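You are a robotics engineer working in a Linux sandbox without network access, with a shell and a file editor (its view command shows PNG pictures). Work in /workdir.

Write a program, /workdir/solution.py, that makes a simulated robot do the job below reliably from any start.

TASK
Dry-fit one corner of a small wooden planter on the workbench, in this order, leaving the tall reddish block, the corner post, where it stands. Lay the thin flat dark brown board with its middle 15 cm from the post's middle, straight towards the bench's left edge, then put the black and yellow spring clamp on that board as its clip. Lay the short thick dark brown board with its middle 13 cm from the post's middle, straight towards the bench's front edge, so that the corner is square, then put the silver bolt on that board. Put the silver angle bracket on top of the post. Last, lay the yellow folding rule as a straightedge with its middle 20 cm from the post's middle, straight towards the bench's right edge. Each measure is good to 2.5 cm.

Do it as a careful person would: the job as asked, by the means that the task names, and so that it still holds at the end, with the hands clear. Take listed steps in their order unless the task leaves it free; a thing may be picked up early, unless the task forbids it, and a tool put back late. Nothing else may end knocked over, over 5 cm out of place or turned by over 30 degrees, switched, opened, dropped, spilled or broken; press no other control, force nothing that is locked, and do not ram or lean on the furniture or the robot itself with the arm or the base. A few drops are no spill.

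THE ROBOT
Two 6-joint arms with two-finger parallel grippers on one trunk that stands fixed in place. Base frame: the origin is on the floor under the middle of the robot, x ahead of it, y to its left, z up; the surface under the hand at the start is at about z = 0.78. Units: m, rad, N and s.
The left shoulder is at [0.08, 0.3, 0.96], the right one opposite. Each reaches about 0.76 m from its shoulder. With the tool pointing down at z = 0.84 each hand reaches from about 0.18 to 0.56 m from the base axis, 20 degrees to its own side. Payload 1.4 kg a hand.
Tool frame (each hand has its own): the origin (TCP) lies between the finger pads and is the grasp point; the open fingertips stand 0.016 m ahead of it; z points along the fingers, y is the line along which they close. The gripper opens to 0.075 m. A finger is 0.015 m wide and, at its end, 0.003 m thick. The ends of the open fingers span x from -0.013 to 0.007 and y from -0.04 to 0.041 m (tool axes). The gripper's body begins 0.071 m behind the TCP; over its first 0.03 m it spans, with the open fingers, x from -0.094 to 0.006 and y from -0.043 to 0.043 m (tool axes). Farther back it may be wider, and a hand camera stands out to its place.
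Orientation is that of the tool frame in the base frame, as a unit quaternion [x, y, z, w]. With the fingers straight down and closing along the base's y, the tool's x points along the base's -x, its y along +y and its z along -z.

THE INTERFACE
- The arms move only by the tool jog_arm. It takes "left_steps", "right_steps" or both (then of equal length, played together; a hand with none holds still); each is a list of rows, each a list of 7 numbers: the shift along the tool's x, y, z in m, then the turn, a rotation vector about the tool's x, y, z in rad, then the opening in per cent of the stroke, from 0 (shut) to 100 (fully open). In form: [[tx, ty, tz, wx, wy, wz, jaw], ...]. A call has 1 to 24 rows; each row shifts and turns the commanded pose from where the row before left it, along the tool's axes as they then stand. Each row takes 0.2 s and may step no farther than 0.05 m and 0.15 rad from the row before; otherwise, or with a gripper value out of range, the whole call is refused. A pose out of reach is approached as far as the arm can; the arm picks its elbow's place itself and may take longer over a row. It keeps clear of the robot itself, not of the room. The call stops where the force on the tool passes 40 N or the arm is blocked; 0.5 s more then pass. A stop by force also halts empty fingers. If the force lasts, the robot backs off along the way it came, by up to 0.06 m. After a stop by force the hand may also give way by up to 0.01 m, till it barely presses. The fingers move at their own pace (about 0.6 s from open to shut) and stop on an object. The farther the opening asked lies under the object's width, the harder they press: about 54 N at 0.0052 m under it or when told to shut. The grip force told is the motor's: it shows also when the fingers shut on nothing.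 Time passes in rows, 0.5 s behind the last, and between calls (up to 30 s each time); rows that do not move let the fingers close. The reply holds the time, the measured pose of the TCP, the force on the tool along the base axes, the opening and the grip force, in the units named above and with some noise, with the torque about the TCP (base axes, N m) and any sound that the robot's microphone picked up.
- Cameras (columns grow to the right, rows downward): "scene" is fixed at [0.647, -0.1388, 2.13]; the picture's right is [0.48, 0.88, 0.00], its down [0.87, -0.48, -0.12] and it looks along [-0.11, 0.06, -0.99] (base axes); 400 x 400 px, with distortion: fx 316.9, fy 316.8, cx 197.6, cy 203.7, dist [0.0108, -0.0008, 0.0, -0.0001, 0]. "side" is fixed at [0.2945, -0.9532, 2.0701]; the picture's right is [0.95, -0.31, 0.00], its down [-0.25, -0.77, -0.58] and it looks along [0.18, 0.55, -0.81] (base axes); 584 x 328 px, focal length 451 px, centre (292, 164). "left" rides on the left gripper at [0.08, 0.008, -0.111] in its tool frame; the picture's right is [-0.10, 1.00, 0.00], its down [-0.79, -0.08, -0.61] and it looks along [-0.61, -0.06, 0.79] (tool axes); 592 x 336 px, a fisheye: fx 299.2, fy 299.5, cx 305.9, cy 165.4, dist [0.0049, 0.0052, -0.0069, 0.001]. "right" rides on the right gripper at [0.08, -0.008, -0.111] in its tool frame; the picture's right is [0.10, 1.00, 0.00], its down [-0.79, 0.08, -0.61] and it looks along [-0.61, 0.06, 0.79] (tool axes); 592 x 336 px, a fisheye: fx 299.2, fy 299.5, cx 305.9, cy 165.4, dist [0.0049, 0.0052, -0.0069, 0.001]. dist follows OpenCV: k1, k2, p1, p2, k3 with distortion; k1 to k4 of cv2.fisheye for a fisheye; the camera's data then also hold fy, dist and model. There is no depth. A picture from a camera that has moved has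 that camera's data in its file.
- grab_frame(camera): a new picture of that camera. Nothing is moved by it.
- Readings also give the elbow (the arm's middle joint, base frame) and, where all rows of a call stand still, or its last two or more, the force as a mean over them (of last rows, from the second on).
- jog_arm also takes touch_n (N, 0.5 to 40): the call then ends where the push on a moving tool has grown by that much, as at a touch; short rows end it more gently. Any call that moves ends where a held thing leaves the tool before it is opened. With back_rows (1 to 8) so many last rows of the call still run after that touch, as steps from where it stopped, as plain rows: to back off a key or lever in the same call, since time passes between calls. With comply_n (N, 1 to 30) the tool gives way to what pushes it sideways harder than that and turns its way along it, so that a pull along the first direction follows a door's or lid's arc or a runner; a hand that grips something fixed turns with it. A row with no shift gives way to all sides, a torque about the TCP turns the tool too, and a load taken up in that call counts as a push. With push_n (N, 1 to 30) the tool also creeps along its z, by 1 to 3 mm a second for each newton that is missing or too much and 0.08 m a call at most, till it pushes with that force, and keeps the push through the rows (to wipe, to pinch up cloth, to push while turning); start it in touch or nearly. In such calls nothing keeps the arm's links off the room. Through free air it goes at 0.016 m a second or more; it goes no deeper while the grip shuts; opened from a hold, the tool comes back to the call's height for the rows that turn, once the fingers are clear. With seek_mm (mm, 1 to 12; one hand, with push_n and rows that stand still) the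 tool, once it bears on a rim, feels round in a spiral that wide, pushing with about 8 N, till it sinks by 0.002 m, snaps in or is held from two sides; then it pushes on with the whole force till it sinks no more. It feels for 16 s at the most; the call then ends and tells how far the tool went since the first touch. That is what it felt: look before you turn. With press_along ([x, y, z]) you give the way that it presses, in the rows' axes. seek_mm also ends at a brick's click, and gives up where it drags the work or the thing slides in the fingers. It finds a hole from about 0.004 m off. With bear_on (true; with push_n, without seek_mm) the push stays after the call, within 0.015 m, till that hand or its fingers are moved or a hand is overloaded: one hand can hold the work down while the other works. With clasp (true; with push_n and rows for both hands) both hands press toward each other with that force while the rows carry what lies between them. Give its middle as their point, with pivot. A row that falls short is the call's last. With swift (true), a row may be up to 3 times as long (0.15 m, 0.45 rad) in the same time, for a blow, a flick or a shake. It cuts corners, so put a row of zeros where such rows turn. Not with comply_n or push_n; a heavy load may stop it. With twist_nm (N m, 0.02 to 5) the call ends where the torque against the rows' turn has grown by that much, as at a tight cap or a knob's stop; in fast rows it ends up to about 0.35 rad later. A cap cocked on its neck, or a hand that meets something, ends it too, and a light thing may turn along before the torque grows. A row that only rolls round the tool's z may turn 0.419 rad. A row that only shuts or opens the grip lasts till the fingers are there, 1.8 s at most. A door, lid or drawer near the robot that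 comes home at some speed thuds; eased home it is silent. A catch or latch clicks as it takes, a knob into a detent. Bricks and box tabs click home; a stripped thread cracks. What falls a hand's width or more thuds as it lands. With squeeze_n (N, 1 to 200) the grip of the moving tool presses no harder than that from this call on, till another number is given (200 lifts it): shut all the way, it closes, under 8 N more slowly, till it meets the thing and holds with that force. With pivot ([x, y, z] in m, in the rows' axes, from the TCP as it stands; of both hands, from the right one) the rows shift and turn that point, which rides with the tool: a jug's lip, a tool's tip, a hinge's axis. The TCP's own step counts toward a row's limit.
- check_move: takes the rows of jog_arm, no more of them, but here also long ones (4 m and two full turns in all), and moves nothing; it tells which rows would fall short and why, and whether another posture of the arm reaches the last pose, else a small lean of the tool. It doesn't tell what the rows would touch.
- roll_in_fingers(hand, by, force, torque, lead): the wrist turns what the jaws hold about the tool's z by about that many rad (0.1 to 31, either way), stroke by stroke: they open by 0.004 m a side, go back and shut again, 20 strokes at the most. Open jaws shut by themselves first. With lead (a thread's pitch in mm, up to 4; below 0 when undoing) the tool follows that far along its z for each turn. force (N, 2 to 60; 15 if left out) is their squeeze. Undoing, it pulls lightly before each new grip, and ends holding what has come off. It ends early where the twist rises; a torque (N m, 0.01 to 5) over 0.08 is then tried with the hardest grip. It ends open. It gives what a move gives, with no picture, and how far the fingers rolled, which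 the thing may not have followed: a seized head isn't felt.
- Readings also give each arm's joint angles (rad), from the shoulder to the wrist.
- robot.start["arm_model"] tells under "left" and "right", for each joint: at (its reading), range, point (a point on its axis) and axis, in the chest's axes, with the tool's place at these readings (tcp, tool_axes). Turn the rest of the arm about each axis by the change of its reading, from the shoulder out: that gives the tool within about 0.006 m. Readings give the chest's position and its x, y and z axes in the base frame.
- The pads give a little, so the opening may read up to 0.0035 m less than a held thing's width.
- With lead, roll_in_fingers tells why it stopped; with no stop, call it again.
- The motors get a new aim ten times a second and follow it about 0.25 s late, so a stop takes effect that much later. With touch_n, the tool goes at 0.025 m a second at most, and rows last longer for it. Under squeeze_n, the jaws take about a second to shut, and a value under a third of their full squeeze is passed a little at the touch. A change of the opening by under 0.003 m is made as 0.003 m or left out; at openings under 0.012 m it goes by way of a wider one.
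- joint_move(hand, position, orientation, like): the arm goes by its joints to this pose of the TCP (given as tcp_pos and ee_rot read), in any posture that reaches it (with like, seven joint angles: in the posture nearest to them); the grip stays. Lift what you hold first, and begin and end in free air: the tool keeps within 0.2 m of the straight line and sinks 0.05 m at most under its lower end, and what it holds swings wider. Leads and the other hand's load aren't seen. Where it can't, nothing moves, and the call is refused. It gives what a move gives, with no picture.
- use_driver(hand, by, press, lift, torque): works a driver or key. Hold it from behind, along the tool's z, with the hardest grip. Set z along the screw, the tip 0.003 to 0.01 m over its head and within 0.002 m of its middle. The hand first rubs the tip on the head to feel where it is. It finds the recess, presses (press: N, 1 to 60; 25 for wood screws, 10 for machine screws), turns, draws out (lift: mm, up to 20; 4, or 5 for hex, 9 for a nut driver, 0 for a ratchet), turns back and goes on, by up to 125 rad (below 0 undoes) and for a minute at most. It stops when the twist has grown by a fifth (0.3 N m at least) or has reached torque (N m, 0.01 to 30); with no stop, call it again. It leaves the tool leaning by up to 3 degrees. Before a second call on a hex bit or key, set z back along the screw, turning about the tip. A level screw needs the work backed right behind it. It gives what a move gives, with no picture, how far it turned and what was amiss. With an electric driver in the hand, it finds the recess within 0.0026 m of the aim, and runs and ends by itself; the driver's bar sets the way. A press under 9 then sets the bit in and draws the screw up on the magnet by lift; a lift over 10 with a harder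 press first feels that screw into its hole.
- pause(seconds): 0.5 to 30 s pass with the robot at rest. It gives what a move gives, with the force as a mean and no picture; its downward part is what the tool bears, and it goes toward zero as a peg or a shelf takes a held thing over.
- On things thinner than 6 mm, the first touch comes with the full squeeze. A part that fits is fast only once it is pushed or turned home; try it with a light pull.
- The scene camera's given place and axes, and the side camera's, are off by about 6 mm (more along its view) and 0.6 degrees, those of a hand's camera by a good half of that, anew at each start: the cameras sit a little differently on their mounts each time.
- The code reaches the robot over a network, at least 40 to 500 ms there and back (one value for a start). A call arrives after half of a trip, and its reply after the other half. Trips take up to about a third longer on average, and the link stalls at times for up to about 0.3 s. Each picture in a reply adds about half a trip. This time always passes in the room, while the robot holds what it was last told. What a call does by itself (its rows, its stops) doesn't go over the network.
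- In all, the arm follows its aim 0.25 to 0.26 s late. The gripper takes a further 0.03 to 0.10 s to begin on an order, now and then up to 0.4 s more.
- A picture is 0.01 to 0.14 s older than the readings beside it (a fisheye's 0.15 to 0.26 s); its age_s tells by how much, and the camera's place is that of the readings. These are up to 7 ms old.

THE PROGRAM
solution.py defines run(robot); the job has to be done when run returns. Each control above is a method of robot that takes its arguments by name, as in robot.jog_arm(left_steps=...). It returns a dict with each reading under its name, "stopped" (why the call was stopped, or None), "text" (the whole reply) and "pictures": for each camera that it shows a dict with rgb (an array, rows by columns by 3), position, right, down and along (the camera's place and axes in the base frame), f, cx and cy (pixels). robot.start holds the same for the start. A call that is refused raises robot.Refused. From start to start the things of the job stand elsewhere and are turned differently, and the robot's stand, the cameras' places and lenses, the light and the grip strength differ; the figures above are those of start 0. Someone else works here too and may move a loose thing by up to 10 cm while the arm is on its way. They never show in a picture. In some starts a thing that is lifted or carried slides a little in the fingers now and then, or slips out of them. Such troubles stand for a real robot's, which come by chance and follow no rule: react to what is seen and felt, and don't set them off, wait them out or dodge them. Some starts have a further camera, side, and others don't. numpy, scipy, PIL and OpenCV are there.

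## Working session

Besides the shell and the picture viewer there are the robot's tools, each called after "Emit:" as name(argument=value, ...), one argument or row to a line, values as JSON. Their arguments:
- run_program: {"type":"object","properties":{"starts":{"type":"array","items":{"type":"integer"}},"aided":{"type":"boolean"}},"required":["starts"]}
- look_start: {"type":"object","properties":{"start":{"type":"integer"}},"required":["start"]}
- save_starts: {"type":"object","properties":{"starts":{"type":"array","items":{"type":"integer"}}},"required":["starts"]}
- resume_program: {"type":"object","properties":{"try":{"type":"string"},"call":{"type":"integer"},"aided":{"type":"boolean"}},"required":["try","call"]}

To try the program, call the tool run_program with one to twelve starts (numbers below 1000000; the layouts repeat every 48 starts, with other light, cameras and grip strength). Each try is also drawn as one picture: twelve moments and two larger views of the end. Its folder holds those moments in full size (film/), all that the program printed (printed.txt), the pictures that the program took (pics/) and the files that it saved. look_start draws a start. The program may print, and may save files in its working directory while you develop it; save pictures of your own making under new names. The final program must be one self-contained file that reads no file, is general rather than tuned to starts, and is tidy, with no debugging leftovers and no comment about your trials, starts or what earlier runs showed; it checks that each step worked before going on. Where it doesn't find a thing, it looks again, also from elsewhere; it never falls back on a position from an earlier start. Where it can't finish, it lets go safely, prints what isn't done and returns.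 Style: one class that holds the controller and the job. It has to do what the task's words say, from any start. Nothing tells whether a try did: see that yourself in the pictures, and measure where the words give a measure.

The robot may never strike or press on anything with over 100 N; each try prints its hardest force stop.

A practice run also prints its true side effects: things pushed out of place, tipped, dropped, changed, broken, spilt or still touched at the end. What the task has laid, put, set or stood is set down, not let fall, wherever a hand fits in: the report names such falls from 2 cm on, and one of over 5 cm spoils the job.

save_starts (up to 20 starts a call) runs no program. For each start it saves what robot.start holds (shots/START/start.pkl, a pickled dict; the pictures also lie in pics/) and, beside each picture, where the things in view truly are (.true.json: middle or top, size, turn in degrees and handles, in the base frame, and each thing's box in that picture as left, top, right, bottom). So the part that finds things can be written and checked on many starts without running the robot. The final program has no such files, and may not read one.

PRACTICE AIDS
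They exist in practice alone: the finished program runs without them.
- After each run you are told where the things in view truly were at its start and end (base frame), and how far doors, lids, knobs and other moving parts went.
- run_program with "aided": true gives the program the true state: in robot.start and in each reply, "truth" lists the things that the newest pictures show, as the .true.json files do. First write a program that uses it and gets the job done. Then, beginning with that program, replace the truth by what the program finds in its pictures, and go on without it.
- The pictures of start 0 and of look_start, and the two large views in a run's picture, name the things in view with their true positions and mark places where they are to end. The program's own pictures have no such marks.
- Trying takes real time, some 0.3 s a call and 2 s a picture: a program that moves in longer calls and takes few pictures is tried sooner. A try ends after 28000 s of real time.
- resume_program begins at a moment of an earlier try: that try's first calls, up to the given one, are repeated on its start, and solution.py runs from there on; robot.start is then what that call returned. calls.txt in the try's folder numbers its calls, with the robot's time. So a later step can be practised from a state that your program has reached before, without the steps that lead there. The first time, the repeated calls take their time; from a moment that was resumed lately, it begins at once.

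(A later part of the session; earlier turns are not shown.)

```bash
cd /workdir; ls; wc -l src/* dev/*
```

```text
dev
pics
runs
shots
solution.py
src
start0
view
   123 src/1_head.py
   179 src/2_shapes.py
   148 src/3_arm.py
   215 src/4_cam.py
    89 src/6_path.py
    38 dev/cam.py
    13 dev/col1.py
    37 dev/collect.py
    78 dev/explore1.py
    88 dev/explore2.py
    84 dev/explore3.py
    34 dev/fing.py
    40 dev/fit1.py
    47 dev/kin.py
    17 dev/kin0.py
    14 dev/logger.py
    17 dev/montage.py
     9 dev/or1.py
    14 dev/ov1.py
    15 dev/ov2.py
    11 dev/ov3.py
    18 dev/ov4.py
    10 dev/park.py
     0 dev/r3.txt
    22 dev/r7.txt
    94 dev/reg.py
    56 dev/reg_7.pkl
    17 dev/t2.py
    20 dev/truth.py
  1547 total
```

```bash
cd /workdir; cat src/1_head.py src/2_shapes.py
```

```text
"""Dry-fit one corner of a planter with a two-armed robot.

The overhead camera gives a map of the bench. Every picture of a hand camera is
laid over that map, which tells where the hand truly is and calibrates the arm.
The things are found by fitting their outlines to the pictures, and every move
is planned against their shapes. After each step the bench is measured again.
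"""
from itertools import combinations, product
from types import SimpleNamespace as Record

import cv2
import numpy as np
from scipy.sparse.csgraph import dijkstra
from scipy.spatial import ConvexHull
from scipy.spatial.transform import Rotation

SIDES = ("left", "right")
JOINTS = [0, 1, 3, 4, 5, 6]
BENCH_Z = 0.78
STROKE = 0.075
FINGERS_DOWN = np.diag([-1.0, 1.0, -1.0])

# Sections of a finger from its tip back: tool z, rearmost tool x, thickness.
FINGER = np.array([[0.016, -0.009, 0.003], [0.0, -0.020, 0.005], [-0.012, -0.027, 0.007],
                   [-0.025, -0.035, 0.0105], [-0.04, -0.055, 0.0165], [-0.054, -0.094, 0.023],
                   [-0.068, -0.094, 0.0235]])
FINGER_FRONT = 0.006

# The map of the bench: its first cell, the size of a cell and the number of cells.
MAP_ORIGIN, MAP_CELL, MAP_SHAPE = np.array([0.2, -0.66]), 0.002, (400, 680)

# The calibration vector: the overhead camera's error (x, y, turn, scale), then for each
# arm its joints' offsets, its camera's seat and the play of its joints in this posture.
OFFSET = {"left": slice(4, 10), "right": slice(22, 28)}
SEAT = {"left": slice(10, 16), "right": slice(28, 34)}
PLAY = {"left": slice(16, 22), "right": slice(34, 40)}
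ARM_SPREAD = [0.02, 0.012, 0.012, 0.055, 0.02, 0.04] + [0.003] * 3 + [0.005] * 3 + [0.007] * 6
SPREAD = np.array([0.014, 0.014, 0.012, 0.008] + ARM_SPREAD * 2)

# Colour classes, and the planes of a picture's feature stack that hold them.
WALNUT, CHERRY, YELLOW, BLACK, SILVER = range(5)


def frame(position, rotation=np.eye(3)):
    position, rotation = np.asarray(position, float), np.asarray(rotation, float)
    pose = np.zeros(np.broadcast_shapes(position.shape[:-1], rotation.shape[:-2]) + (4, 4))
    pose[..., :3, :3], pose[..., :3, 3], pose[..., 3, 3] = rotation, position, 1.0
    return pose


def turn(axis, angle):
    angle = np.asarray(angle, float)
    vectors = angle.reshape(-1, 1) * np.asarray(axis, float)
    return Rotation.from_rotvec(vectors).as_matrix().reshape(angle.shape + (3, 3))


def flat_pose(x, y, z, yaw):
    x, y, z, yaw = np.broadcast_arrays(x, y, z, yaw)
    return frame(np.stack([x, y, z], -1), turn([0, 0, 1], yaw))


def tool_axes(yaw, tilt=0.0, lean=0.0):
    """Fingers down, leant along the way they close, tilted ahead, then turned."""
    return turn([0, 0, 1], yaw) @ turn([0, -1, 0], tilt) @ turn([1, 0, 0], lean) @ FINGERS_DOWN


def yaw_of(pose):
    return np.arctan2(pose[..., 1, 0], pose[..., 0, 0])


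def inverse(pose):
    rotation = np.swapaxes(pose[..., :3, :3], -1, -2)
    return frame(-(rotation @ pose[..., :3, 3:])[..., 0], rotation)


def carry(pose, points):
    """Points (n, 3) in the frames of one or many poses."""
    return np.asarray(points) @ np.swapaxes(pose[..., :3, :3], -1, -2) + pose[..., None, :3, 3]


def shifted(pose, shift):
    return frame(pose[..., :3, 3] + shift, pose[..., :3, :3])


def nudged(pose, change):
    return frame(pose[:3, 3] + change[:3], Rotation.from_rotvec(change[3:]).as_matrix() @ pose[:3, :3])


def change_between(first, second):
    rotation = Rotation.from_matrix(second[:3, :3] @ first[:3, :3].T)
    return np.r_[second[:3, 3] - first[:3, 3], rotation.as_rotvec()]


def unit(vectors):
    return vectors / (np.linalg.norm(vectors, axis=-1, keepdims=True) + 1e-12)


def ramp(value, zero, one):
    return np.clip((value - zero) / (one - zero), 0.0, 1.0)


def blur(image, sigma, sigma_along=None):
    return cv2.GaussianBlur(image, (0, 0), sigma_along or sigma, sigmaY=sigma)


def sample(image, pixels):
    flat = np.asarray(pixels, np.float32).reshape(-1, pixels.shape[-2], 2)
    values = cv2.remap(image, flat, None, cv2.INTER_LINEAR)
    return values.reshape(pixels.shape[:-1] + image.shape[2:])


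def block(x, y, z):
    return np.array(list(product(x, y, z)), float)


def rod(start, end, half_width, half_height, sides=8):
    """Corners of a level prism between two points."""
    across = unit(np.cross(np.subtract(end, start), [0, 0, 1.0]))
    angles = (np.arange(sides) + (0.5 if sides % 4 == 0 else 0.0)) * 2 * np.pi / sides
    ring = np.outer(np.cos(angles), across) * half_width + np.outer(np.sin(angles), [0, 0, half_height])
    return np.vstack([ring + start, ring + end])


def plank(length, width, height, colour):
    """The parts of a plain block, and its grips: a point, the way to close, the width."""
    spots = np.linspace(-1, 1, 9) * min(length / 2 - 0.014, 0.066)
    grips = [((x, 0, 0), way, span) for x in spots for way, span in (((0, 1, 0), width), ((0, 0, 1), height))]
    return [(block(*np.outer([length, width, height], [-0.5, 0.5])), colour)], grips


def spring_clamp():
    parts = [(block((0.058, 0.078), (-0.008, 0.008), (-0.01, 0.01)), YELLOW)]
    for sign in (-1, 1):
        spine = [(0.066, 0.012 * sign, 0), (0.046, 0.019 * sign, 0), (0.008, 0.02 * sign, 0), (-0.024, 0.028 * sign, 0)]
        parts += [(rod(start, end, 0.0075, 0.0125), BLACK) for start, end in zip(spine, spine[1:])]
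        parts.append((rod((-0.024, 0.0355 * sign, 0), (-0.07, 0.041 * sign, 0), 0.007, 0.0135), YELLOW))
    return parts, [((0.018, 0, 0), (0, 1, 0), 0.053)]


def bolt():
    parts = [(rod((-0.029, 0, 0), (-0.021, 0, 0), 0.0098, 0.0098, 6), SILVER),
             (rod((-0.021, 0, -0.0005), (0.029, 0, -0.003), 0.0056, 0.0056), SILVER)]
    return parts, [((-0.003, 0, -0.0015), (0, 1, 0), 0.011), ((0, 0, -0.002), (1, 0, 0), 0.058)]


def angle_bracket():
    parts = [(block((-0.03, 0.03), (-0.02, 0.02), (0, 0.003)), SILVER),
             (block((-0.03, -0.027), (-0.02, 0.02), (0, 0.06)), SILVER)]
    grips = [((-0.0285, 0, 0.042), (1, 0, 0), 0.003), ((0.012, 0, 0.0015), (0, 0, 1), 0.003),
             ((-0.0285, 0, 0.036), (0, 1, 0), 0.04), ((-0.0285, 0, 0.012), (0, 1, 0), 0.04)]
    return parts, grips


# Each thing's parts and grips, and the rotation vectors of the ways in which it may lie.
AS_IS, ON_SIDE, AS_ROOF = (0, 0, 0), (np.pi / 2, 0, 0), (0, 3 * np.pi / 4, 0)
MODELS = {
    "post": (plank(0.1, 0.08, 0.13, CHERRY), [AS_IS]),
    "thin board": (plank(0.16, 0.06, 0.02, WALNUT), [AS_IS, ON_SIDE]),
    "thick board": (plank(0.11, 0.05, 0.04, WALNUT), [AS_IS, ON_SIDE]),
    "rule": (plank(0.233, 0.017, 0.034, YELLOW), [AS_IS, ON_SIDE]),
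    "clamp": (spring_clamp(), [AS_IS]),
    "bracket": (angle_bracket(), [AS_IS, ON_SIDE, AS_ROOF]),
    "bolt": (bolt(), [AS_IS]),
}

# The job in its order. A thing goes on another one, or on the bench at an offset from the
# post (ahead, to the left) with its length along that offset.
STEPS = {"thin board": (0.0, 0.15), "clamp": "thin board", "thick board": (-0.13, 0.0),
         "bolt": "thick board", "bracket": "post", "rule": (0.0, -0.2)}


class Setback(Exception):
    """A move didn't go as planned, so the bench has to be looked at again."""


class PlanterCorner:
    """The controller and the job."""

    def __init__(self, robot):
        self.robot, self.reply = robot, robot.start
        self.random = np.random.default_rng(0)
        self.calibration, self.doubt = np.zeros(len(SPREAD)), np.diag(SPREAD ** 2)
        self.arms = {side: self.build_arm(side) for side in SIDES}
        self.things = {name: Record(name=name, pose=None, shape=None, score=0.0, views=[],
                                    shapes=[self.build_shape(*model, way) for way in ways])
                       for name, (model, ways) in MODELS.items()}
        rows, columns = np.indices(MAP_SHAPE) * MAP_CELL
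        self.cells = np.dstack([rows + MAP_ORIGIN[0], columns + MAP_ORIGIN[1], 0 * rows + BENCH_Z])
        self.overhead = self.given_pose(robot.start["pictures"]["scene"])
        self.bench = self.scene = self.map = None
        self.clutter = []

    # ------------------------------------------------------------------ shapes

    def build_shape(self, parts, grips, way):
        """A thing lying one way, with its origin under its middle."""
        rotation = Rotation.from_rotvec(way).as_matrix()
        corners = np.vstack([part for part, _ in parts]) @ rotation.T
        low, high = corners.min(0), corners.max(0)
        move = frame([*-(low + high)[:2] / 2, -low[2]], rotation)
        parts = [(carry(move, part), colour) for part, colour in parts]
        shape = Record(parts=parts, size=high - low, edges=self.edge_samples(parts),
                       boxes=np.array([[part.min(0), part.max(0)] for part, _ in parts]),
                       period=np.pi if len(parts) == 1 else 2 * np.pi)
        shape.skin = shape.edges.points[::2]
        shape.grasps = self.build_grasps(shape, [(carry(move, [point])[0], rotation @ closing, width)
                                                 for point, closing, width in grips])
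        return shape

    @staticmethod
    def edge_samples(parts):
        """Points along the parts' edges, with the faces that meet there."""
        hulls, found = [ConvexHull(part) for part, _ in parts], []
        spacing = np.clip(np.ptp(np.vstack([part for part, _ in parts]), axis=0).max() / 18, 0.003, 0.008)
        for hull, (part, colour) in zip(hulls, parts):
            for face, neighbours in enumerate(hull.neighbors):
                for other in neighbours[neighbours > face]:
                    first, second = hull.equations[[face, other], :3]
                    if first @ second > 0.99:
                        continue
                    start, end = part[np.intersect1d(hull.simplices[face], hull.simplices[other])]
                    length = np.linalg.norm(end - start)
                    count = int(np.ceil(length / spacing))
                    for point in start + np.outer((np.arange(count) + 0.5) / count, end - start):
                        if not any((rest.equations @ [*point, 1]).max() < 0.001 for rest in hulls if rest is not hull):
                            found.append((point, (end - start) / count, first, second, colour))
        return Record(**dict(zip(("points", "steps", "first", "second", "colours"), map(np.array, zip(*found)))))

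    def build_grasps(self, shape, grips):
        """Tool poses in the thing's frame that close level on it."""
        found = []
        for (point, closing, width), flip, tilt in product(grips, (0, np.pi), np.radians(np.arange(-24, 61, 6))):
            if abs(closing[2]) > 0.1 or width > 0.065:
                continue
            axes = tool_axes(np.arctan2(closing[1], closing[0]) - np.pi / 2 + flip, tilt)
            floor = np.clip(0.25 * point[2] - 0.0005, 0.001, 0.004) + 0.0075 * abs(np.sin(tilt))
            beyond = min(0.016, (point[2] - floor) / np.cos(tilt))
            pose = frame(point + axes @ [0.0015, 0, beyond - FINGER[0, 0]], axes)
            opening = min(width + 0.03, STROKE)
            hand = carry(pose, self.hand_points(opening))
            if beyond > 0 and hand[:, 2].min() > 0 and self.distance(shape.boxes, hand).min() > 0.003:
                cost = 1.5 * (tilt - 0.1) ** 2 + (np.hypot(*point[:2]) / 0.05) ** 2 + 0.8 * (width > 0.055)
                found.append((pose, point, width, opening, cost))
        return Record(**dict(zip(("poses", "points", "widths", "openings", "costs"), map(np.array, zip(*found)))))

    @staticmethod
    def hand_points(opening):
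        """Points on the fingers, the gripper's body and the camera, in the tool frame."""
        depths = np.array([0.016, 0.008, 0, -0.012, -0.025, -0.04, -0.054, -0.068])
        rears, thicknesses = (np.interp(-depths, -FINGER[:, 0], FINGER[:, column]) for column in (1, 2))
        points = [block(np.linspace(rear, FINGER_FRONT, int((FINGER_FRONT - rear) / 0.02) + 2),
                        np.outer([-1, 1], [opening / 2, opening / 2 + thick]).ravel(), (z,))
                  for z, rear, thick in zip(depths, rears, thicknesses)]
        points.append(block(np.linspace(-0.096, 0.006, 5), np.linspace(-0.043, 0.043, 4), (-0.07, -0.097)))
        points.append(block((0.07, 0.1), (-0.022, 0.022), (-0.105, -0.138)))
        points.append(block((0.02, 0.045), (0,), (-0.12,)))
        return np.vstack(points)

    def arm_spheres(self, arm, joints, opening):
        """Spheres that cover an arm from its elbow on, the wrist's first."""
        tool, places = self.chain(arm, joints)
        wrist = carry(tool, [arm.wrist + [0, 0, 0.045], arm.wrist])
        shares = np.linspace(0, 1, 6)[:, None]
        forearm = places[..., 3:4, :] * (1 - shares) + places[..., 2:3, :] * shares
        hand = carry(tool, self.hand_points(opening))
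        radii = np.r_[0.04, 0.05, 0.05, [0.045] * 5, np.zeros(hand.shape[-2])]
        return np.concatenate([wrist, forearm, hand], -2), radii

    @staticmethod
    def distance(boxes, points):
        """How far points lie outside the nearest of some boxes."""
        nearest = np.inf
        for low, high in boxes:
            x, y, z = (np.maximum(low[k] - points[..., k], points[..., k] - high[k]) for k in range(3))
            outside = np.sqrt(np.maximum(x, 0) ** 2 + np.maximum(y, 0) ** 2 + np.maximum(z, 0) ** 2)
            nearest = np.minimum(nearest, outside + np.minimum(np.maximum(np.maximum(x, y), z), 0))
        return nearest

    def clearance(self, points, bodies, radii=0.0):
        """For each of many sets of points, the gap to the nearest body, up to 6 cm."""
        gaps = np.full(len(points), 0.06)
        low, high = (points - np.reshape(radii, (-1, 1))).min(1), (points + np.reshape(radii, (-1, 1))).max(1)
        for body in bodies:
            corners = carry(body.pose, block(*np.c_[body.shape.boxes[:, 0].min(0), body.shape.boxes[:, 1].max(0)]))
            near = np.maximum(corners.min(0) - high, low - corners.max(0)).max(1) < gaps
            if near.any():
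                local = (points[near] - body.pose[:3, 3]) @ body.pose[:3, :3]
                gaps[near] = np.minimum(gaps[near], (self.distance(body.shape.boxes, local) - radii).min(1))
        return gaps

    @staticmethod
    def crate(pose, low, high):
        return Record(name="obstacle", pose=pose, shape=Record(boxes=np.array([[low, high]], float)))

    def bodies(self, *left_out):
        return [thing for thing in self.things.values()
                if thing.pose is not None and thing.name not in left_out] + self.clutter

    def on_bench(self, points, margin):
        low, high = self.bench
        return ((points[..., :2] > low + margin) & (points[..., :2] < high - margin)).all(-1)
```

```bash
cd /workdir; cat src/3_arm.py src/4_cam.py
```

```text
    # ------------------------------------------------------------------ kinematics

    def build_arm(self, side):
        """The arm's joints at zero readings, and its camera's place on the tool."""
        start = self.robot.start
        model = start["arm_model"][side]
        points = np.array(model["point"])[JOINTS] + start["chest position"]
        axes = unit(np.array(model["axis"])[JOINTS])
        tool = frame(np.add(model["tcp"], start["chest position"]), np.transpose(model["tool_axes"]))
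        for j, angle in enumerate(np.array(model["at"])[JOINTS]):
            rotation = turn(axes[j], -angle)
            undo = frame(points[j] - rotation @ points[j], rotation)
            points[j:], axes[j:], tool = carry(undo, points[j:]), axes[j:] @ rotation.T, undo @ tool
        tool[:3, :3] = np.round(tool[:3, :3])
        wrist = np.array([points[5, 0], points[4, 1], points[4, 2]])
        arm = Record(side=side, sign=1 if side == "left" else -1, points=points, axes=np.round(axes),
                     tool=tool, wrist=carry(inverse(tool), [wrist])[0],
                     limits=np.array(model["range"])[JOINTS], opening=STROKE, held=None)
        arm.aim = self.chain(arm, self.read_joints(arm))[0]
        arm.camera = inverse(arm.aim) @ self.given_pose(start["pictures"][side])
        return arm

    @staticmethod
    def chain(arm, joints):
        """The tool's pose and the joints' places for one or many postures."""
        pose, places = frame(np.zeros(joints.shape[:-1] + (3,))), []
        for j in range(6):
            places.append(carry(pose, arm.points[j:j + 1]))
            rotation = turn(arm.axes[j], joints[..., j])
            pose = pose @ frame(arm.points[j] - rotation @ arm.points[j], rotation)
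        return pose @ arm.tool, np.concatenate(places, -2)

    def solve(self, arm, poses):
        """Postures for tool poses, and how much reach is left (below zero: out of reach)."""
        x_axis, z_axis = poses[..., :3, 0], poses[..., :3, 2]
        base, shoulder, elbow, bend_point, hand_point = arm.points[:5]
        wrist = carry(poses, [arm.wrist])[..., 0, :] - [base[0], base[1], shoulder[2]]
        heading = np.arctan2(wrist[..., 1], wrist[..., 0])
        outward = np.stack([np.cos(heading), np.sin(heading), 0 * heading], -1)
        pitch = np.arctan2((z_axis * outward).sum(-1), z_axis[..., 2]) % (2 * np.pi)
        link = hand_point[2] - bend_point[2]
        out = (wrist * outward).sum(-1) - (shoulder - base)[0] - link * np.sin(pitch)
        up = wrist[..., 2] - link * np.cos(pitch)
        upper, lower = np.linalg.norm(elbow - shoulder), np.linalg.norm(bend_point - elbow)
        span = np.hypot(out, up)
        bend = np.arccos(np.clip((span ** 2 - upper ** 2 - lower ** 2) / (2 * upper * lower), -1, 1))
        raised = np.arctan2(out, up) - np.arctan2(lower * np.sin(bend), upper + lower * np.cos(bend))
        folded = bend + np.arctan2(*(bend_point - elbow)[[0, 2]] * [-1, 1])
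        swing = np.arcsin(np.clip(np.cross(outward, z_axis)[..., 2], -1, 1))
        pivot = outward * np.cos(pitch)[..., None] - np.sin(pitch)[..., None] * [0, 0, 1]
        roll = np.arctan2((np.cross(pivot, x_axis) * z_axis).sum(-1), (pivot * x_axis).sum(-1))
        joints = np.stack([-arm.sign * heading, raised, folded, pitch - raised - folded,
                           np.pi / 2 + arm.sign * swing, -arm.sign * roll], -1)
        return joints, np.minimum(upper + lower - span, 0.1 * self.joint_room(arm, joints))

    def joint_room(self, arm, joints):
        """How far the postures are from the nearest stop that the motors keep to."""
        read = joints - self.calibration[OFFSET[arm.side]]
        return np.minimum(read - arm.limits[:, 0], arm.limits[:, 1] - read).min(-1)

    def read_joints(self, arm):
        return np.array(self.reply[arm.side + "_joint angles"])[JOINTS]

    def joint_error(self, arm, calibration=None):
        calibration = self.calibration if calibration is None else calibration
        return calibration[OFFSET[arm.side]] + calibration[PLAY[arm.side]]

    def posture(self, arm):
        return self.read_joints(arm) + self.joint_error(arm)

    def tool_pose(self, arm):
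        return self.chain(arm, self.posture(arm))[0]

    def grip_width(self, arm):
        return self.reply[arm.side + "_grip_width"]

    # ------------------------------------------------------------------ motion

    def rows_through(self, arm, aims):
        """Rows that take the arm's aim through these poses."""
        rows = []
        for aim in aims:
            step = inverse(arm.aim) @ aim
            rows.append([*step[:3, 3], *Rotation.from_matrix(step[:3, :3]).as_rotvec(),
                         float(np.clip(100 * arm.opening / STROKE, 0, 100))])
            arm.aim = aim
        return [[float(value) for value in row] for row in rows]

    def jog(self, aims, **options):
        """Play a list of aims for each side given. Returns why it was stopped, or None."""
        count = max(len(path) for path in aims.values())
        rows = {side + "_steps": self.rows_through(self.arms[side], list(path) + [path[-1]] * (count - len(path)))
                for side, path in aims.items()}
        for first in range(0, count, 24):
            self.reply = self.robot.jog_arm(**{key: value[first:first + 24] for key, value in rows.items()}, **options)
            if self.reply["stopped"]:
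                break
        for side in aims:
            arm = self.arms[side]
            read = self.chain(arm, self.read_joints(arm))[0]
            if self.reply["stopped"] or np.linalg.norm(read[:3, 3] - arm.aim[:3, 3]) > 0.03:
                arm.aim = read
        return self.reply["stopped"]

    def aims_along(self, arm, postures, pace):
        """Aims along a joint path that start and end gently and go at most `pace` m a row."""
        postures = np.array(postures) - self.calibration[OFFSET[arm.side]]
        postures[0] = self.solve(arm, arm.aim)[0]
        fine = np.vstack([np.linspace(a, b, 60) for a, b in zip(postures, postures[1:])])
        poses = self.chain(arm, fine)[0]
        steps = inverse(poses[:-1]) @ poses[1:]
        rows = np.maximum(np.linalg.norm(steps[:, :3, 3], axis=1) / pace,
                          Rotation.from_matrix(steps[:, :3, :3]).magnitude() / 0.135)
        rows = np.r_[0, np.cumsum(rows + 1e-9)]
        count = int(np.ceil(rows[-1])) + 2
        weights = np.minimum(np.minimum(np.arange(count) + 1, count - np.arange(count)) / 2, 1)
        marks = np.cumsum(weights) / weights.sum() * rows[-1]
        aims = self.chain(arm, np.stack([np.interp(marks, rows, column) for column in fine.T], -1))[0]
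        miss = change_between(poses[0], arm.aim)
        return [nudged(aim, miss * (1 - mark / marks[-1])) for aim, mark in zip(aims, marks)]

    def follow(self, paths, pace=0.035):
        """Take arms along joint paths, given by side."""
        for side in paths:
            play = PLAY[side]
            self.calibration[play], self.doubt[play], self.doubt[:, play] = 0, 0, 0
            self.doubt[play, play] = np.diag(SPREAD[play] ** 2)
        return self.jog({side: self.aims_along(self.arms[side], path, pace) for side, path in paths.items()})

    def glide(self, arm, goal, pace=0.015, **options):
        """Move the tool straight from where it is to a pose near by."""
        wanted = self.chain(arm, self.solve(arm, goal)[0] - self.joint_error(arm))[0]
        change = change_between(self.chain(arm, self.read_joints(arm))[0], wanted)
        count = int(max(np.linalg.norm(change[:3]) / pace, np.linalg.norm(change[3:]) / 0.08)) + 1
        return self.jog({arm.side: [nudged(arm.aim, change * (k + 1) / count) for k in range(count)]}, **options)

    def settle(self, arm, goal, tolerance=0.002, **options):
        """Glide to a pose, and again while the soft joints leave the tool short of it."""
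        for _ in range(3):
            stopped = self.glide(arm, goal, **options)
            if stopped or np.linalg.norm(self.tool_pose(arm)[:3, 3] - goal[:3, 3]) < tolerance:
                break
        return stopped

    def set_fingers(self, arm, opening, **options):
        arm.opening = opening
        return self.jog({arm.side: [arm.aim]}, **options)

    # ------------------------------------------------------------------ cameras

    @staticmethod
    def given_pose(picture):
        left, _, right = np.linalg.svd(np.c_[picture["right"], picture["down"], picture["along"]])
        return frame(picture["position"], left @ right)

    @staticmethod
    def make_view(picture, pose):
        return Record(pose=pose, rgb=picture["rgb"].astype(np.float32), fisheye=picture.get("model") == "fisheye",
                      focal=np.array([picture["f"], picture.get("fy", picture["f"])]),
                      centre=np.array([picture["cx"], picture["cy"]]),
                      bend=np.asarray(picture.get("dist", np.zeros(4))),
                      seen=np.pad(np.ones(np.subtract(picture["rgb"].shape[:2], 4), np.float32), 2))

    @staticmethod
    def project(view, points):
        local = (np.asarray(points, np.float32) - view.pose[:3, 3].astype(np.float32)) @ view.pose[:3, :3].astype(np.float32)
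        radius, k = np.hypot(local[..., 0], local[..., 1]) + np.float32(1e-9), view.bend.astype(np.float32)
        if view.fisheye:
            angle = np.arctan2(radius, local[..., 2])
            square = np.minimum(angle * angle, 2)
            scale = angle * (1 + square * (k[0] + square * (k[1] + square * (k[2] + square * k[3])))) / radius
        else:
            square = np.minimum((radius / local[..., 2]) ** 2, 2)
            scale = (1 + square * (k[0] + square * k[1])) / local[..., 2]
        return local[..., :2] * scale[..., None] * view.focal.astype(np.float32) + view.centre.astype(np.float32)

    def blot(self, mask, view, points, margin):
        """Clear the picture of a convex body from a mask."""
        middles = (points[:, None] + points[None]).reshape(-1, 3) / 2 if view.fisheye else points
        ahead = middles[unit(middles - view.pose[:3, 3]) @ view.pose[:3, 2] > 0.05]
        if len(ahead) > 2:
            outline = cv2.convexHull(np.int32(np.round(self.project(view, ahead))))
            cv2.fillConvexPoly(mask, outline, 0)
            cv2.polylines(mask, [outline], True, 0, 2 * margin + 1)

    @staticmethod
    def finger_corners(sign, opening):
        """The corners of one finger's sections in the tool frame."""
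        return np.array([block((rear, FINGER_FRONT), sign * (opening / 2 + np.array([0, thick])), (z,))
                         for z, rear, thick in FINGER])

    def hide_hand(self, view, arm):
        tool, opening = view.pose @ inverse(self.camera_seat(arm)), self.grip_width(arm)
        for sign in (-1, 1):
            sections = self.finger_corners(sign, opening)
            for near, far in zip(sections, sections[1:]):
                self.blot(view.seen, view, carry(tool, np.vstack([near, far])), 3)
        reach = opening / 2 + 0.024
        self.blot(view.seen, view, carry(tool, block((-0.09, 0.007), (-reach, 0, reach), (-0.063, -0.1))), 3)
        rows, columns = np.indices(view.seen.shape)
        view.seen[np.hypot(columns - view.centre[0], rows - view.centre[1]) > 1.02 * view.focal[0]] = 0

    def hide_arm(self, view, arm):
        centres, radii = self.arm_spheres(arm, self.posture(arm), STROKE)
        sizes = (radii + 0.015) * view.focal[0] / np.linalg.norm(centres - view.pose[:3, 3], axis=1)
        for pixel, size in zip(self.project(view, centres), sizes):
            cv2.circle(view.seen, (int(pixel[0]), int(pixel[1])), int(size) + 1, 0, -1)

    def camera_seat(self, arm, calibration=None):
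        calibration = self.calibration if calibration is None else calibration
        return nudged(arm.camera, calibration[SEAT[arm.side]])

    def find_seat(self, arm, picture):
        """Find how the camera sits on the hand from the outline of the open fingers."""
        view = self.make_view(picture, self.camera_seat(arm))
        z = np.linspace(0.015, -0.05, 40)
        rear, thick = (np.interp(-z, -FINGER[:, 0], FINGER[:, column]) for column in (1, 2))
        half, lines = self.grip_width(arm) / 2, []
        for sign in (-1, 1):
            outer = np.c_[0 * z + FINGER_FRONT, sign * (half + thick), z]
            tip = np.linspace(outer[0], [rear[0], sign * half, z[0]], 8) + [0, 0, 0.001]
            inner = np.c_[rear, 0 * z + sign * half, z][:24]
            lines += [(outer, [0, sign * 6e-4, 0]), (tip, [0, 0, 9e-4]), (inner, [0, -sign * 6e-4, 0])]
        points = np.vstack([line for line, _ in lines])
        outward = np.vstack([np.tile(way, (len(line), 1)) for line, way in lines])
        warmth = blur(np.log(view.rgb + 8) @ np.float32([1.5, 0, -1]), 1.0)
        best = np.zeros(3)
        for step, count in ((0.0012, 9), (0.0004, 4)):
            shifts = best + block(*[np.arange(-count, count + 1) * step] * 3)
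            outside, inside = (sample(warmth, self.project(view, points + way * outward - shifts[:, None]))
                               for way in (2, -2))
            score = np.tanh((outside - inside) / 0.3).mean(1)
            best = shifts[score.argmax()]
        if score.max() > 0.4:
            slope = np.eye(len(SPREAD))[SEAT[arm.side]][:3]
            gain = self.doubt @ slope.T @ np.linalg.inv(slope @ self.doubt @ slope.T + np.eye(3) * 0.0009 ** 2)
            self.calibration += gain @ best
            self.doubt -= gain @ slope @ self.doubt
        return score.max() > 0.4

    # ------------------------------------------------------------------ calibration

    @staticmethod
    def as_mapped(pose, error):
        """A camera's pose in a map that is shifted, turned and scaled by this error."""
        middle, rotation = np.array([0.55, 0.0, BENCH_Z]), turn([0, 0, 1], error[2])
        position = middle + (1 + error[3]) * rotation @ (pose[:3, 3] - middle) + [error[0], error[1], 0]
        return frame(position, rotation @ pose[:3, :3])

    def camera_pose(self, arm, calibration):
        tool = self.chain(arm, self.read_joints(arm) + self.joint_error(arm, calibration))[0]
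        return self.as_mapped(tool @ self.camera_seat(arm, calibration), calibration[:4])

    def bench_texture(self, view, window):
        """The bare bench as a view shows it, on a window of the map's cells, and where it shows."""
        bare, cells = view.seen.copy(), self.cells[window]
        for thing in self.bodies():
            for box in thing.shape.boxes:
                self.blot(bare, view, carry(thing.pose, block(*(box + [[-0.006], [0.006]]).T)), 2)
        pixels = self.project(view, cells)
        grey = np.log(view.rgb @ np.float32([0.3, 0.5, 0.2]) + 8)
        shown = (sample(bare, pixels) > 0.99) & self.on_bench(cells, 0.008)
        if view.fisheye:
            grey, rays = blur(grey, 0.9), cells - view.pose[:3, 3]
            shown &= (rays ** 2).sum(-1) < 0.005 * view.focal[0] * -rays[..., 2]
        return cv2.remap(grey, pixels, None, cv2.INTER_CUBIC), shown.astype(np.float32)

    @staticmethod
    def grain(grey, shown, scale):
        """The texture at one scale, freed of the light, with marks across the grain stressed."""
        def mean(image, *sigma):
            return blur(image * shown, *sigma) / (blur(shown, *sigma) + 1e-4)

        detail = mean(grey, scale) - mean(grey, 4 * scale)
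        detail -= 0.6 * mean(detail, 0.3, 8 * scale)
        detail /= np.sqrt(mean(detail * detail, 8 * scale) + 0.003 ** 2)
        return 2.5 * np.tanh(detail / 2.5) * shown

    @staticmethod
    def bench_slope(pose, points):
        """How the bench points seen by a camera move with a change of its pose."""
        rays = points - pose[:3, 3]
        slope = np.concatenate([np.tile(np.eye(3), (len(rays), 1, 1)),
                                np.cross(np.eye(3), rays[:, None]).transpose(0, 2, 1)], 2)
        return slope[:, :2] - rays[:, :2, None] / rays[:, 2, None, None] * slope[:, 2:]

    def search_pose(self, view, window, doubt):
        """The likely change of a camera's pose that lays its picture best over the map."""
        seen = self.grain(*self.bench_texture(view, window), 1.6)[::2, ::2]
        known = cv2.copyMakeBorder(self.grain(self.map.grey[window], self.map.shown[window], 1.6)[::2, ::2],
                                   8, 8, 8, 8, cv2.BORDER_CONSTANT)
        corner, cell = self.cells[window][0, 0], 2 * MAP_CELL

        def rays_to_cells(pose):
            x, y, height = pose[:3, 3] - corner
            return np.array([[0, -height, y], [-height, 0, x], [0, 0, cell]]) @ pose[:3, :3]

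        best, best_change = -np.inf, np.zeros(6)
        for change in self.random.multivariate_normal(np.zeros(6), doubt, 400):
            warp = rays_to_cells(nudged(view.pose, change)) @ np.linalg.inv(rays_to_cells(view.pose))
            laid = cv2.warpPerspective(seen, warp, seen.shape[::-1])
            _, score, _, (column, row) = cv2.minMaxLoc(cv2.matchTemplate(known, laid, cv2.TM_CCORR))
            score /= np.sqrt((laid * laid).sum() + 1)
            if score > best:
                best, best_change = score, change + np.r_[cell * (row - 8), cell * (column - 8), 0, 0, 0, 0]
        return best_change

    def align(self, view, window, doubt, change):
        """Refine a change of a camera's pose. Returns it, its weight and the pictures' likeness."""
        start, prior, weight, likeness = view.pose, np.linalg.inv(doubt), np.zeros((6, 6)), 0.0
        for scale in (2.6, 2.6, 2.0, 1.5, 1.5, 1.5):
            moved = Record(**{**vars(view), "pose": nudged(start, change)})
            grey, shown = self.bench_texture(moved, window)
            shown *= self.map.shown[window]
            inner = cv2.erode(shown, np.ones((5, 5))) > 0
            if inner.sum() < 1200:
                return change, weight, 0.0
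            layers = self.grain(grey, shown, scale), self.grain(self.map.grey[window], shown, scale)
            slope = self.bench_slope(moved.pose, self.cells[window][inner])
            seen, known = (np.einsum("in,nij->nj", np.array(np.gradient(layer, MAP_CELL))[:, inner], slope)
                           for layer in layers)
            misfit, both = (layers[0] - layers[1])[inner], (seen + known) / 2
            trust = 1 / (misfit.var() * 8 * np.pi * scale ** 2)
            values, vectors = np.linalg.eigh(seen.T @ known + known.T @ seen)
            weight = trust * (0.4 * vectors * np.maximum(values, 0) @ vectors.T + 0.2 * both.T @ both)
            change = change + np.linalg.solve(weight + prior, trust * both.T @ misfit - prior @ change)
            likeness = np.corrcoef(layers[0][inner], layers[1][inner])[0, 1]
        return change, weight, likeness

    def register(self, arm, view):
        """Lay a hand's picture over the map, and let the calibration learn from it."""
        slope = np.array([change_between(view.pose, self.camera_pose(arm, self.calibration + 1e-5 * step))
                          for step in np.eye(len(SPREAD))]).T / 1e-5
        doubt = slope @ self.doubt @ slope.T + np.eye(6) * 1e-7
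        rows, columns = np.nonzero(self.bench_texture(view, np.s_[::4, ::4])[1])
        if len(rows) < 100:
            return False
        window = np.s_[max(4 * rows.min() - 16, 0):4 * rows.max() + 16,
                       max(4 * columns.min() - 16, 0):4 * columns.max() + 16]
        change, weight, likeness = self.align(view, window, doubt, np.zeros(6))
        if likeness < 0.6 and np.trace(doubt[3:, 3:]) > 0.025 ** 2:
            change, weight, likeness = self.align(view, window, doubt, self.search_pose(view, window, doubt))
        strangeness = change @ np.linalg.solve(doubt, change)
        if likeness < 0.45 or strangeness > 45:
            return False
        view.pose, gain = nudged(view.pose, change), self.doubt @ slope.T @ np.linalg.inv(doubt)
        for _ in range(3):
            self.calibration += gain @ change_between(self.camera_pose(arm, self.calibration), view.pose)
        self.doubt -= gain @ (doubt - np.linalg.inv(np.linalg.inv(doubt) + weight / 1.5)) @ gain.T
        return True

    def look(self, arm):
        """A picture of a hand's camera, with the camera's true pose."""
        self.reply = self.robot.pause(seconds=0.5)
        picture = self.robot.grab_frame(camera=arm.side)["pictures"][arm.side]
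        view = self.make_view(picture, self.camera_pose(arm, self.calibration))
        self.hide_hand(view, arm)
        if arm.held:
            arm.held.pose = self.tool_pose(arm) @ arm.grasp
        view.registered = self.register(arm, view)
        self.add_colours(view)
        return view
```

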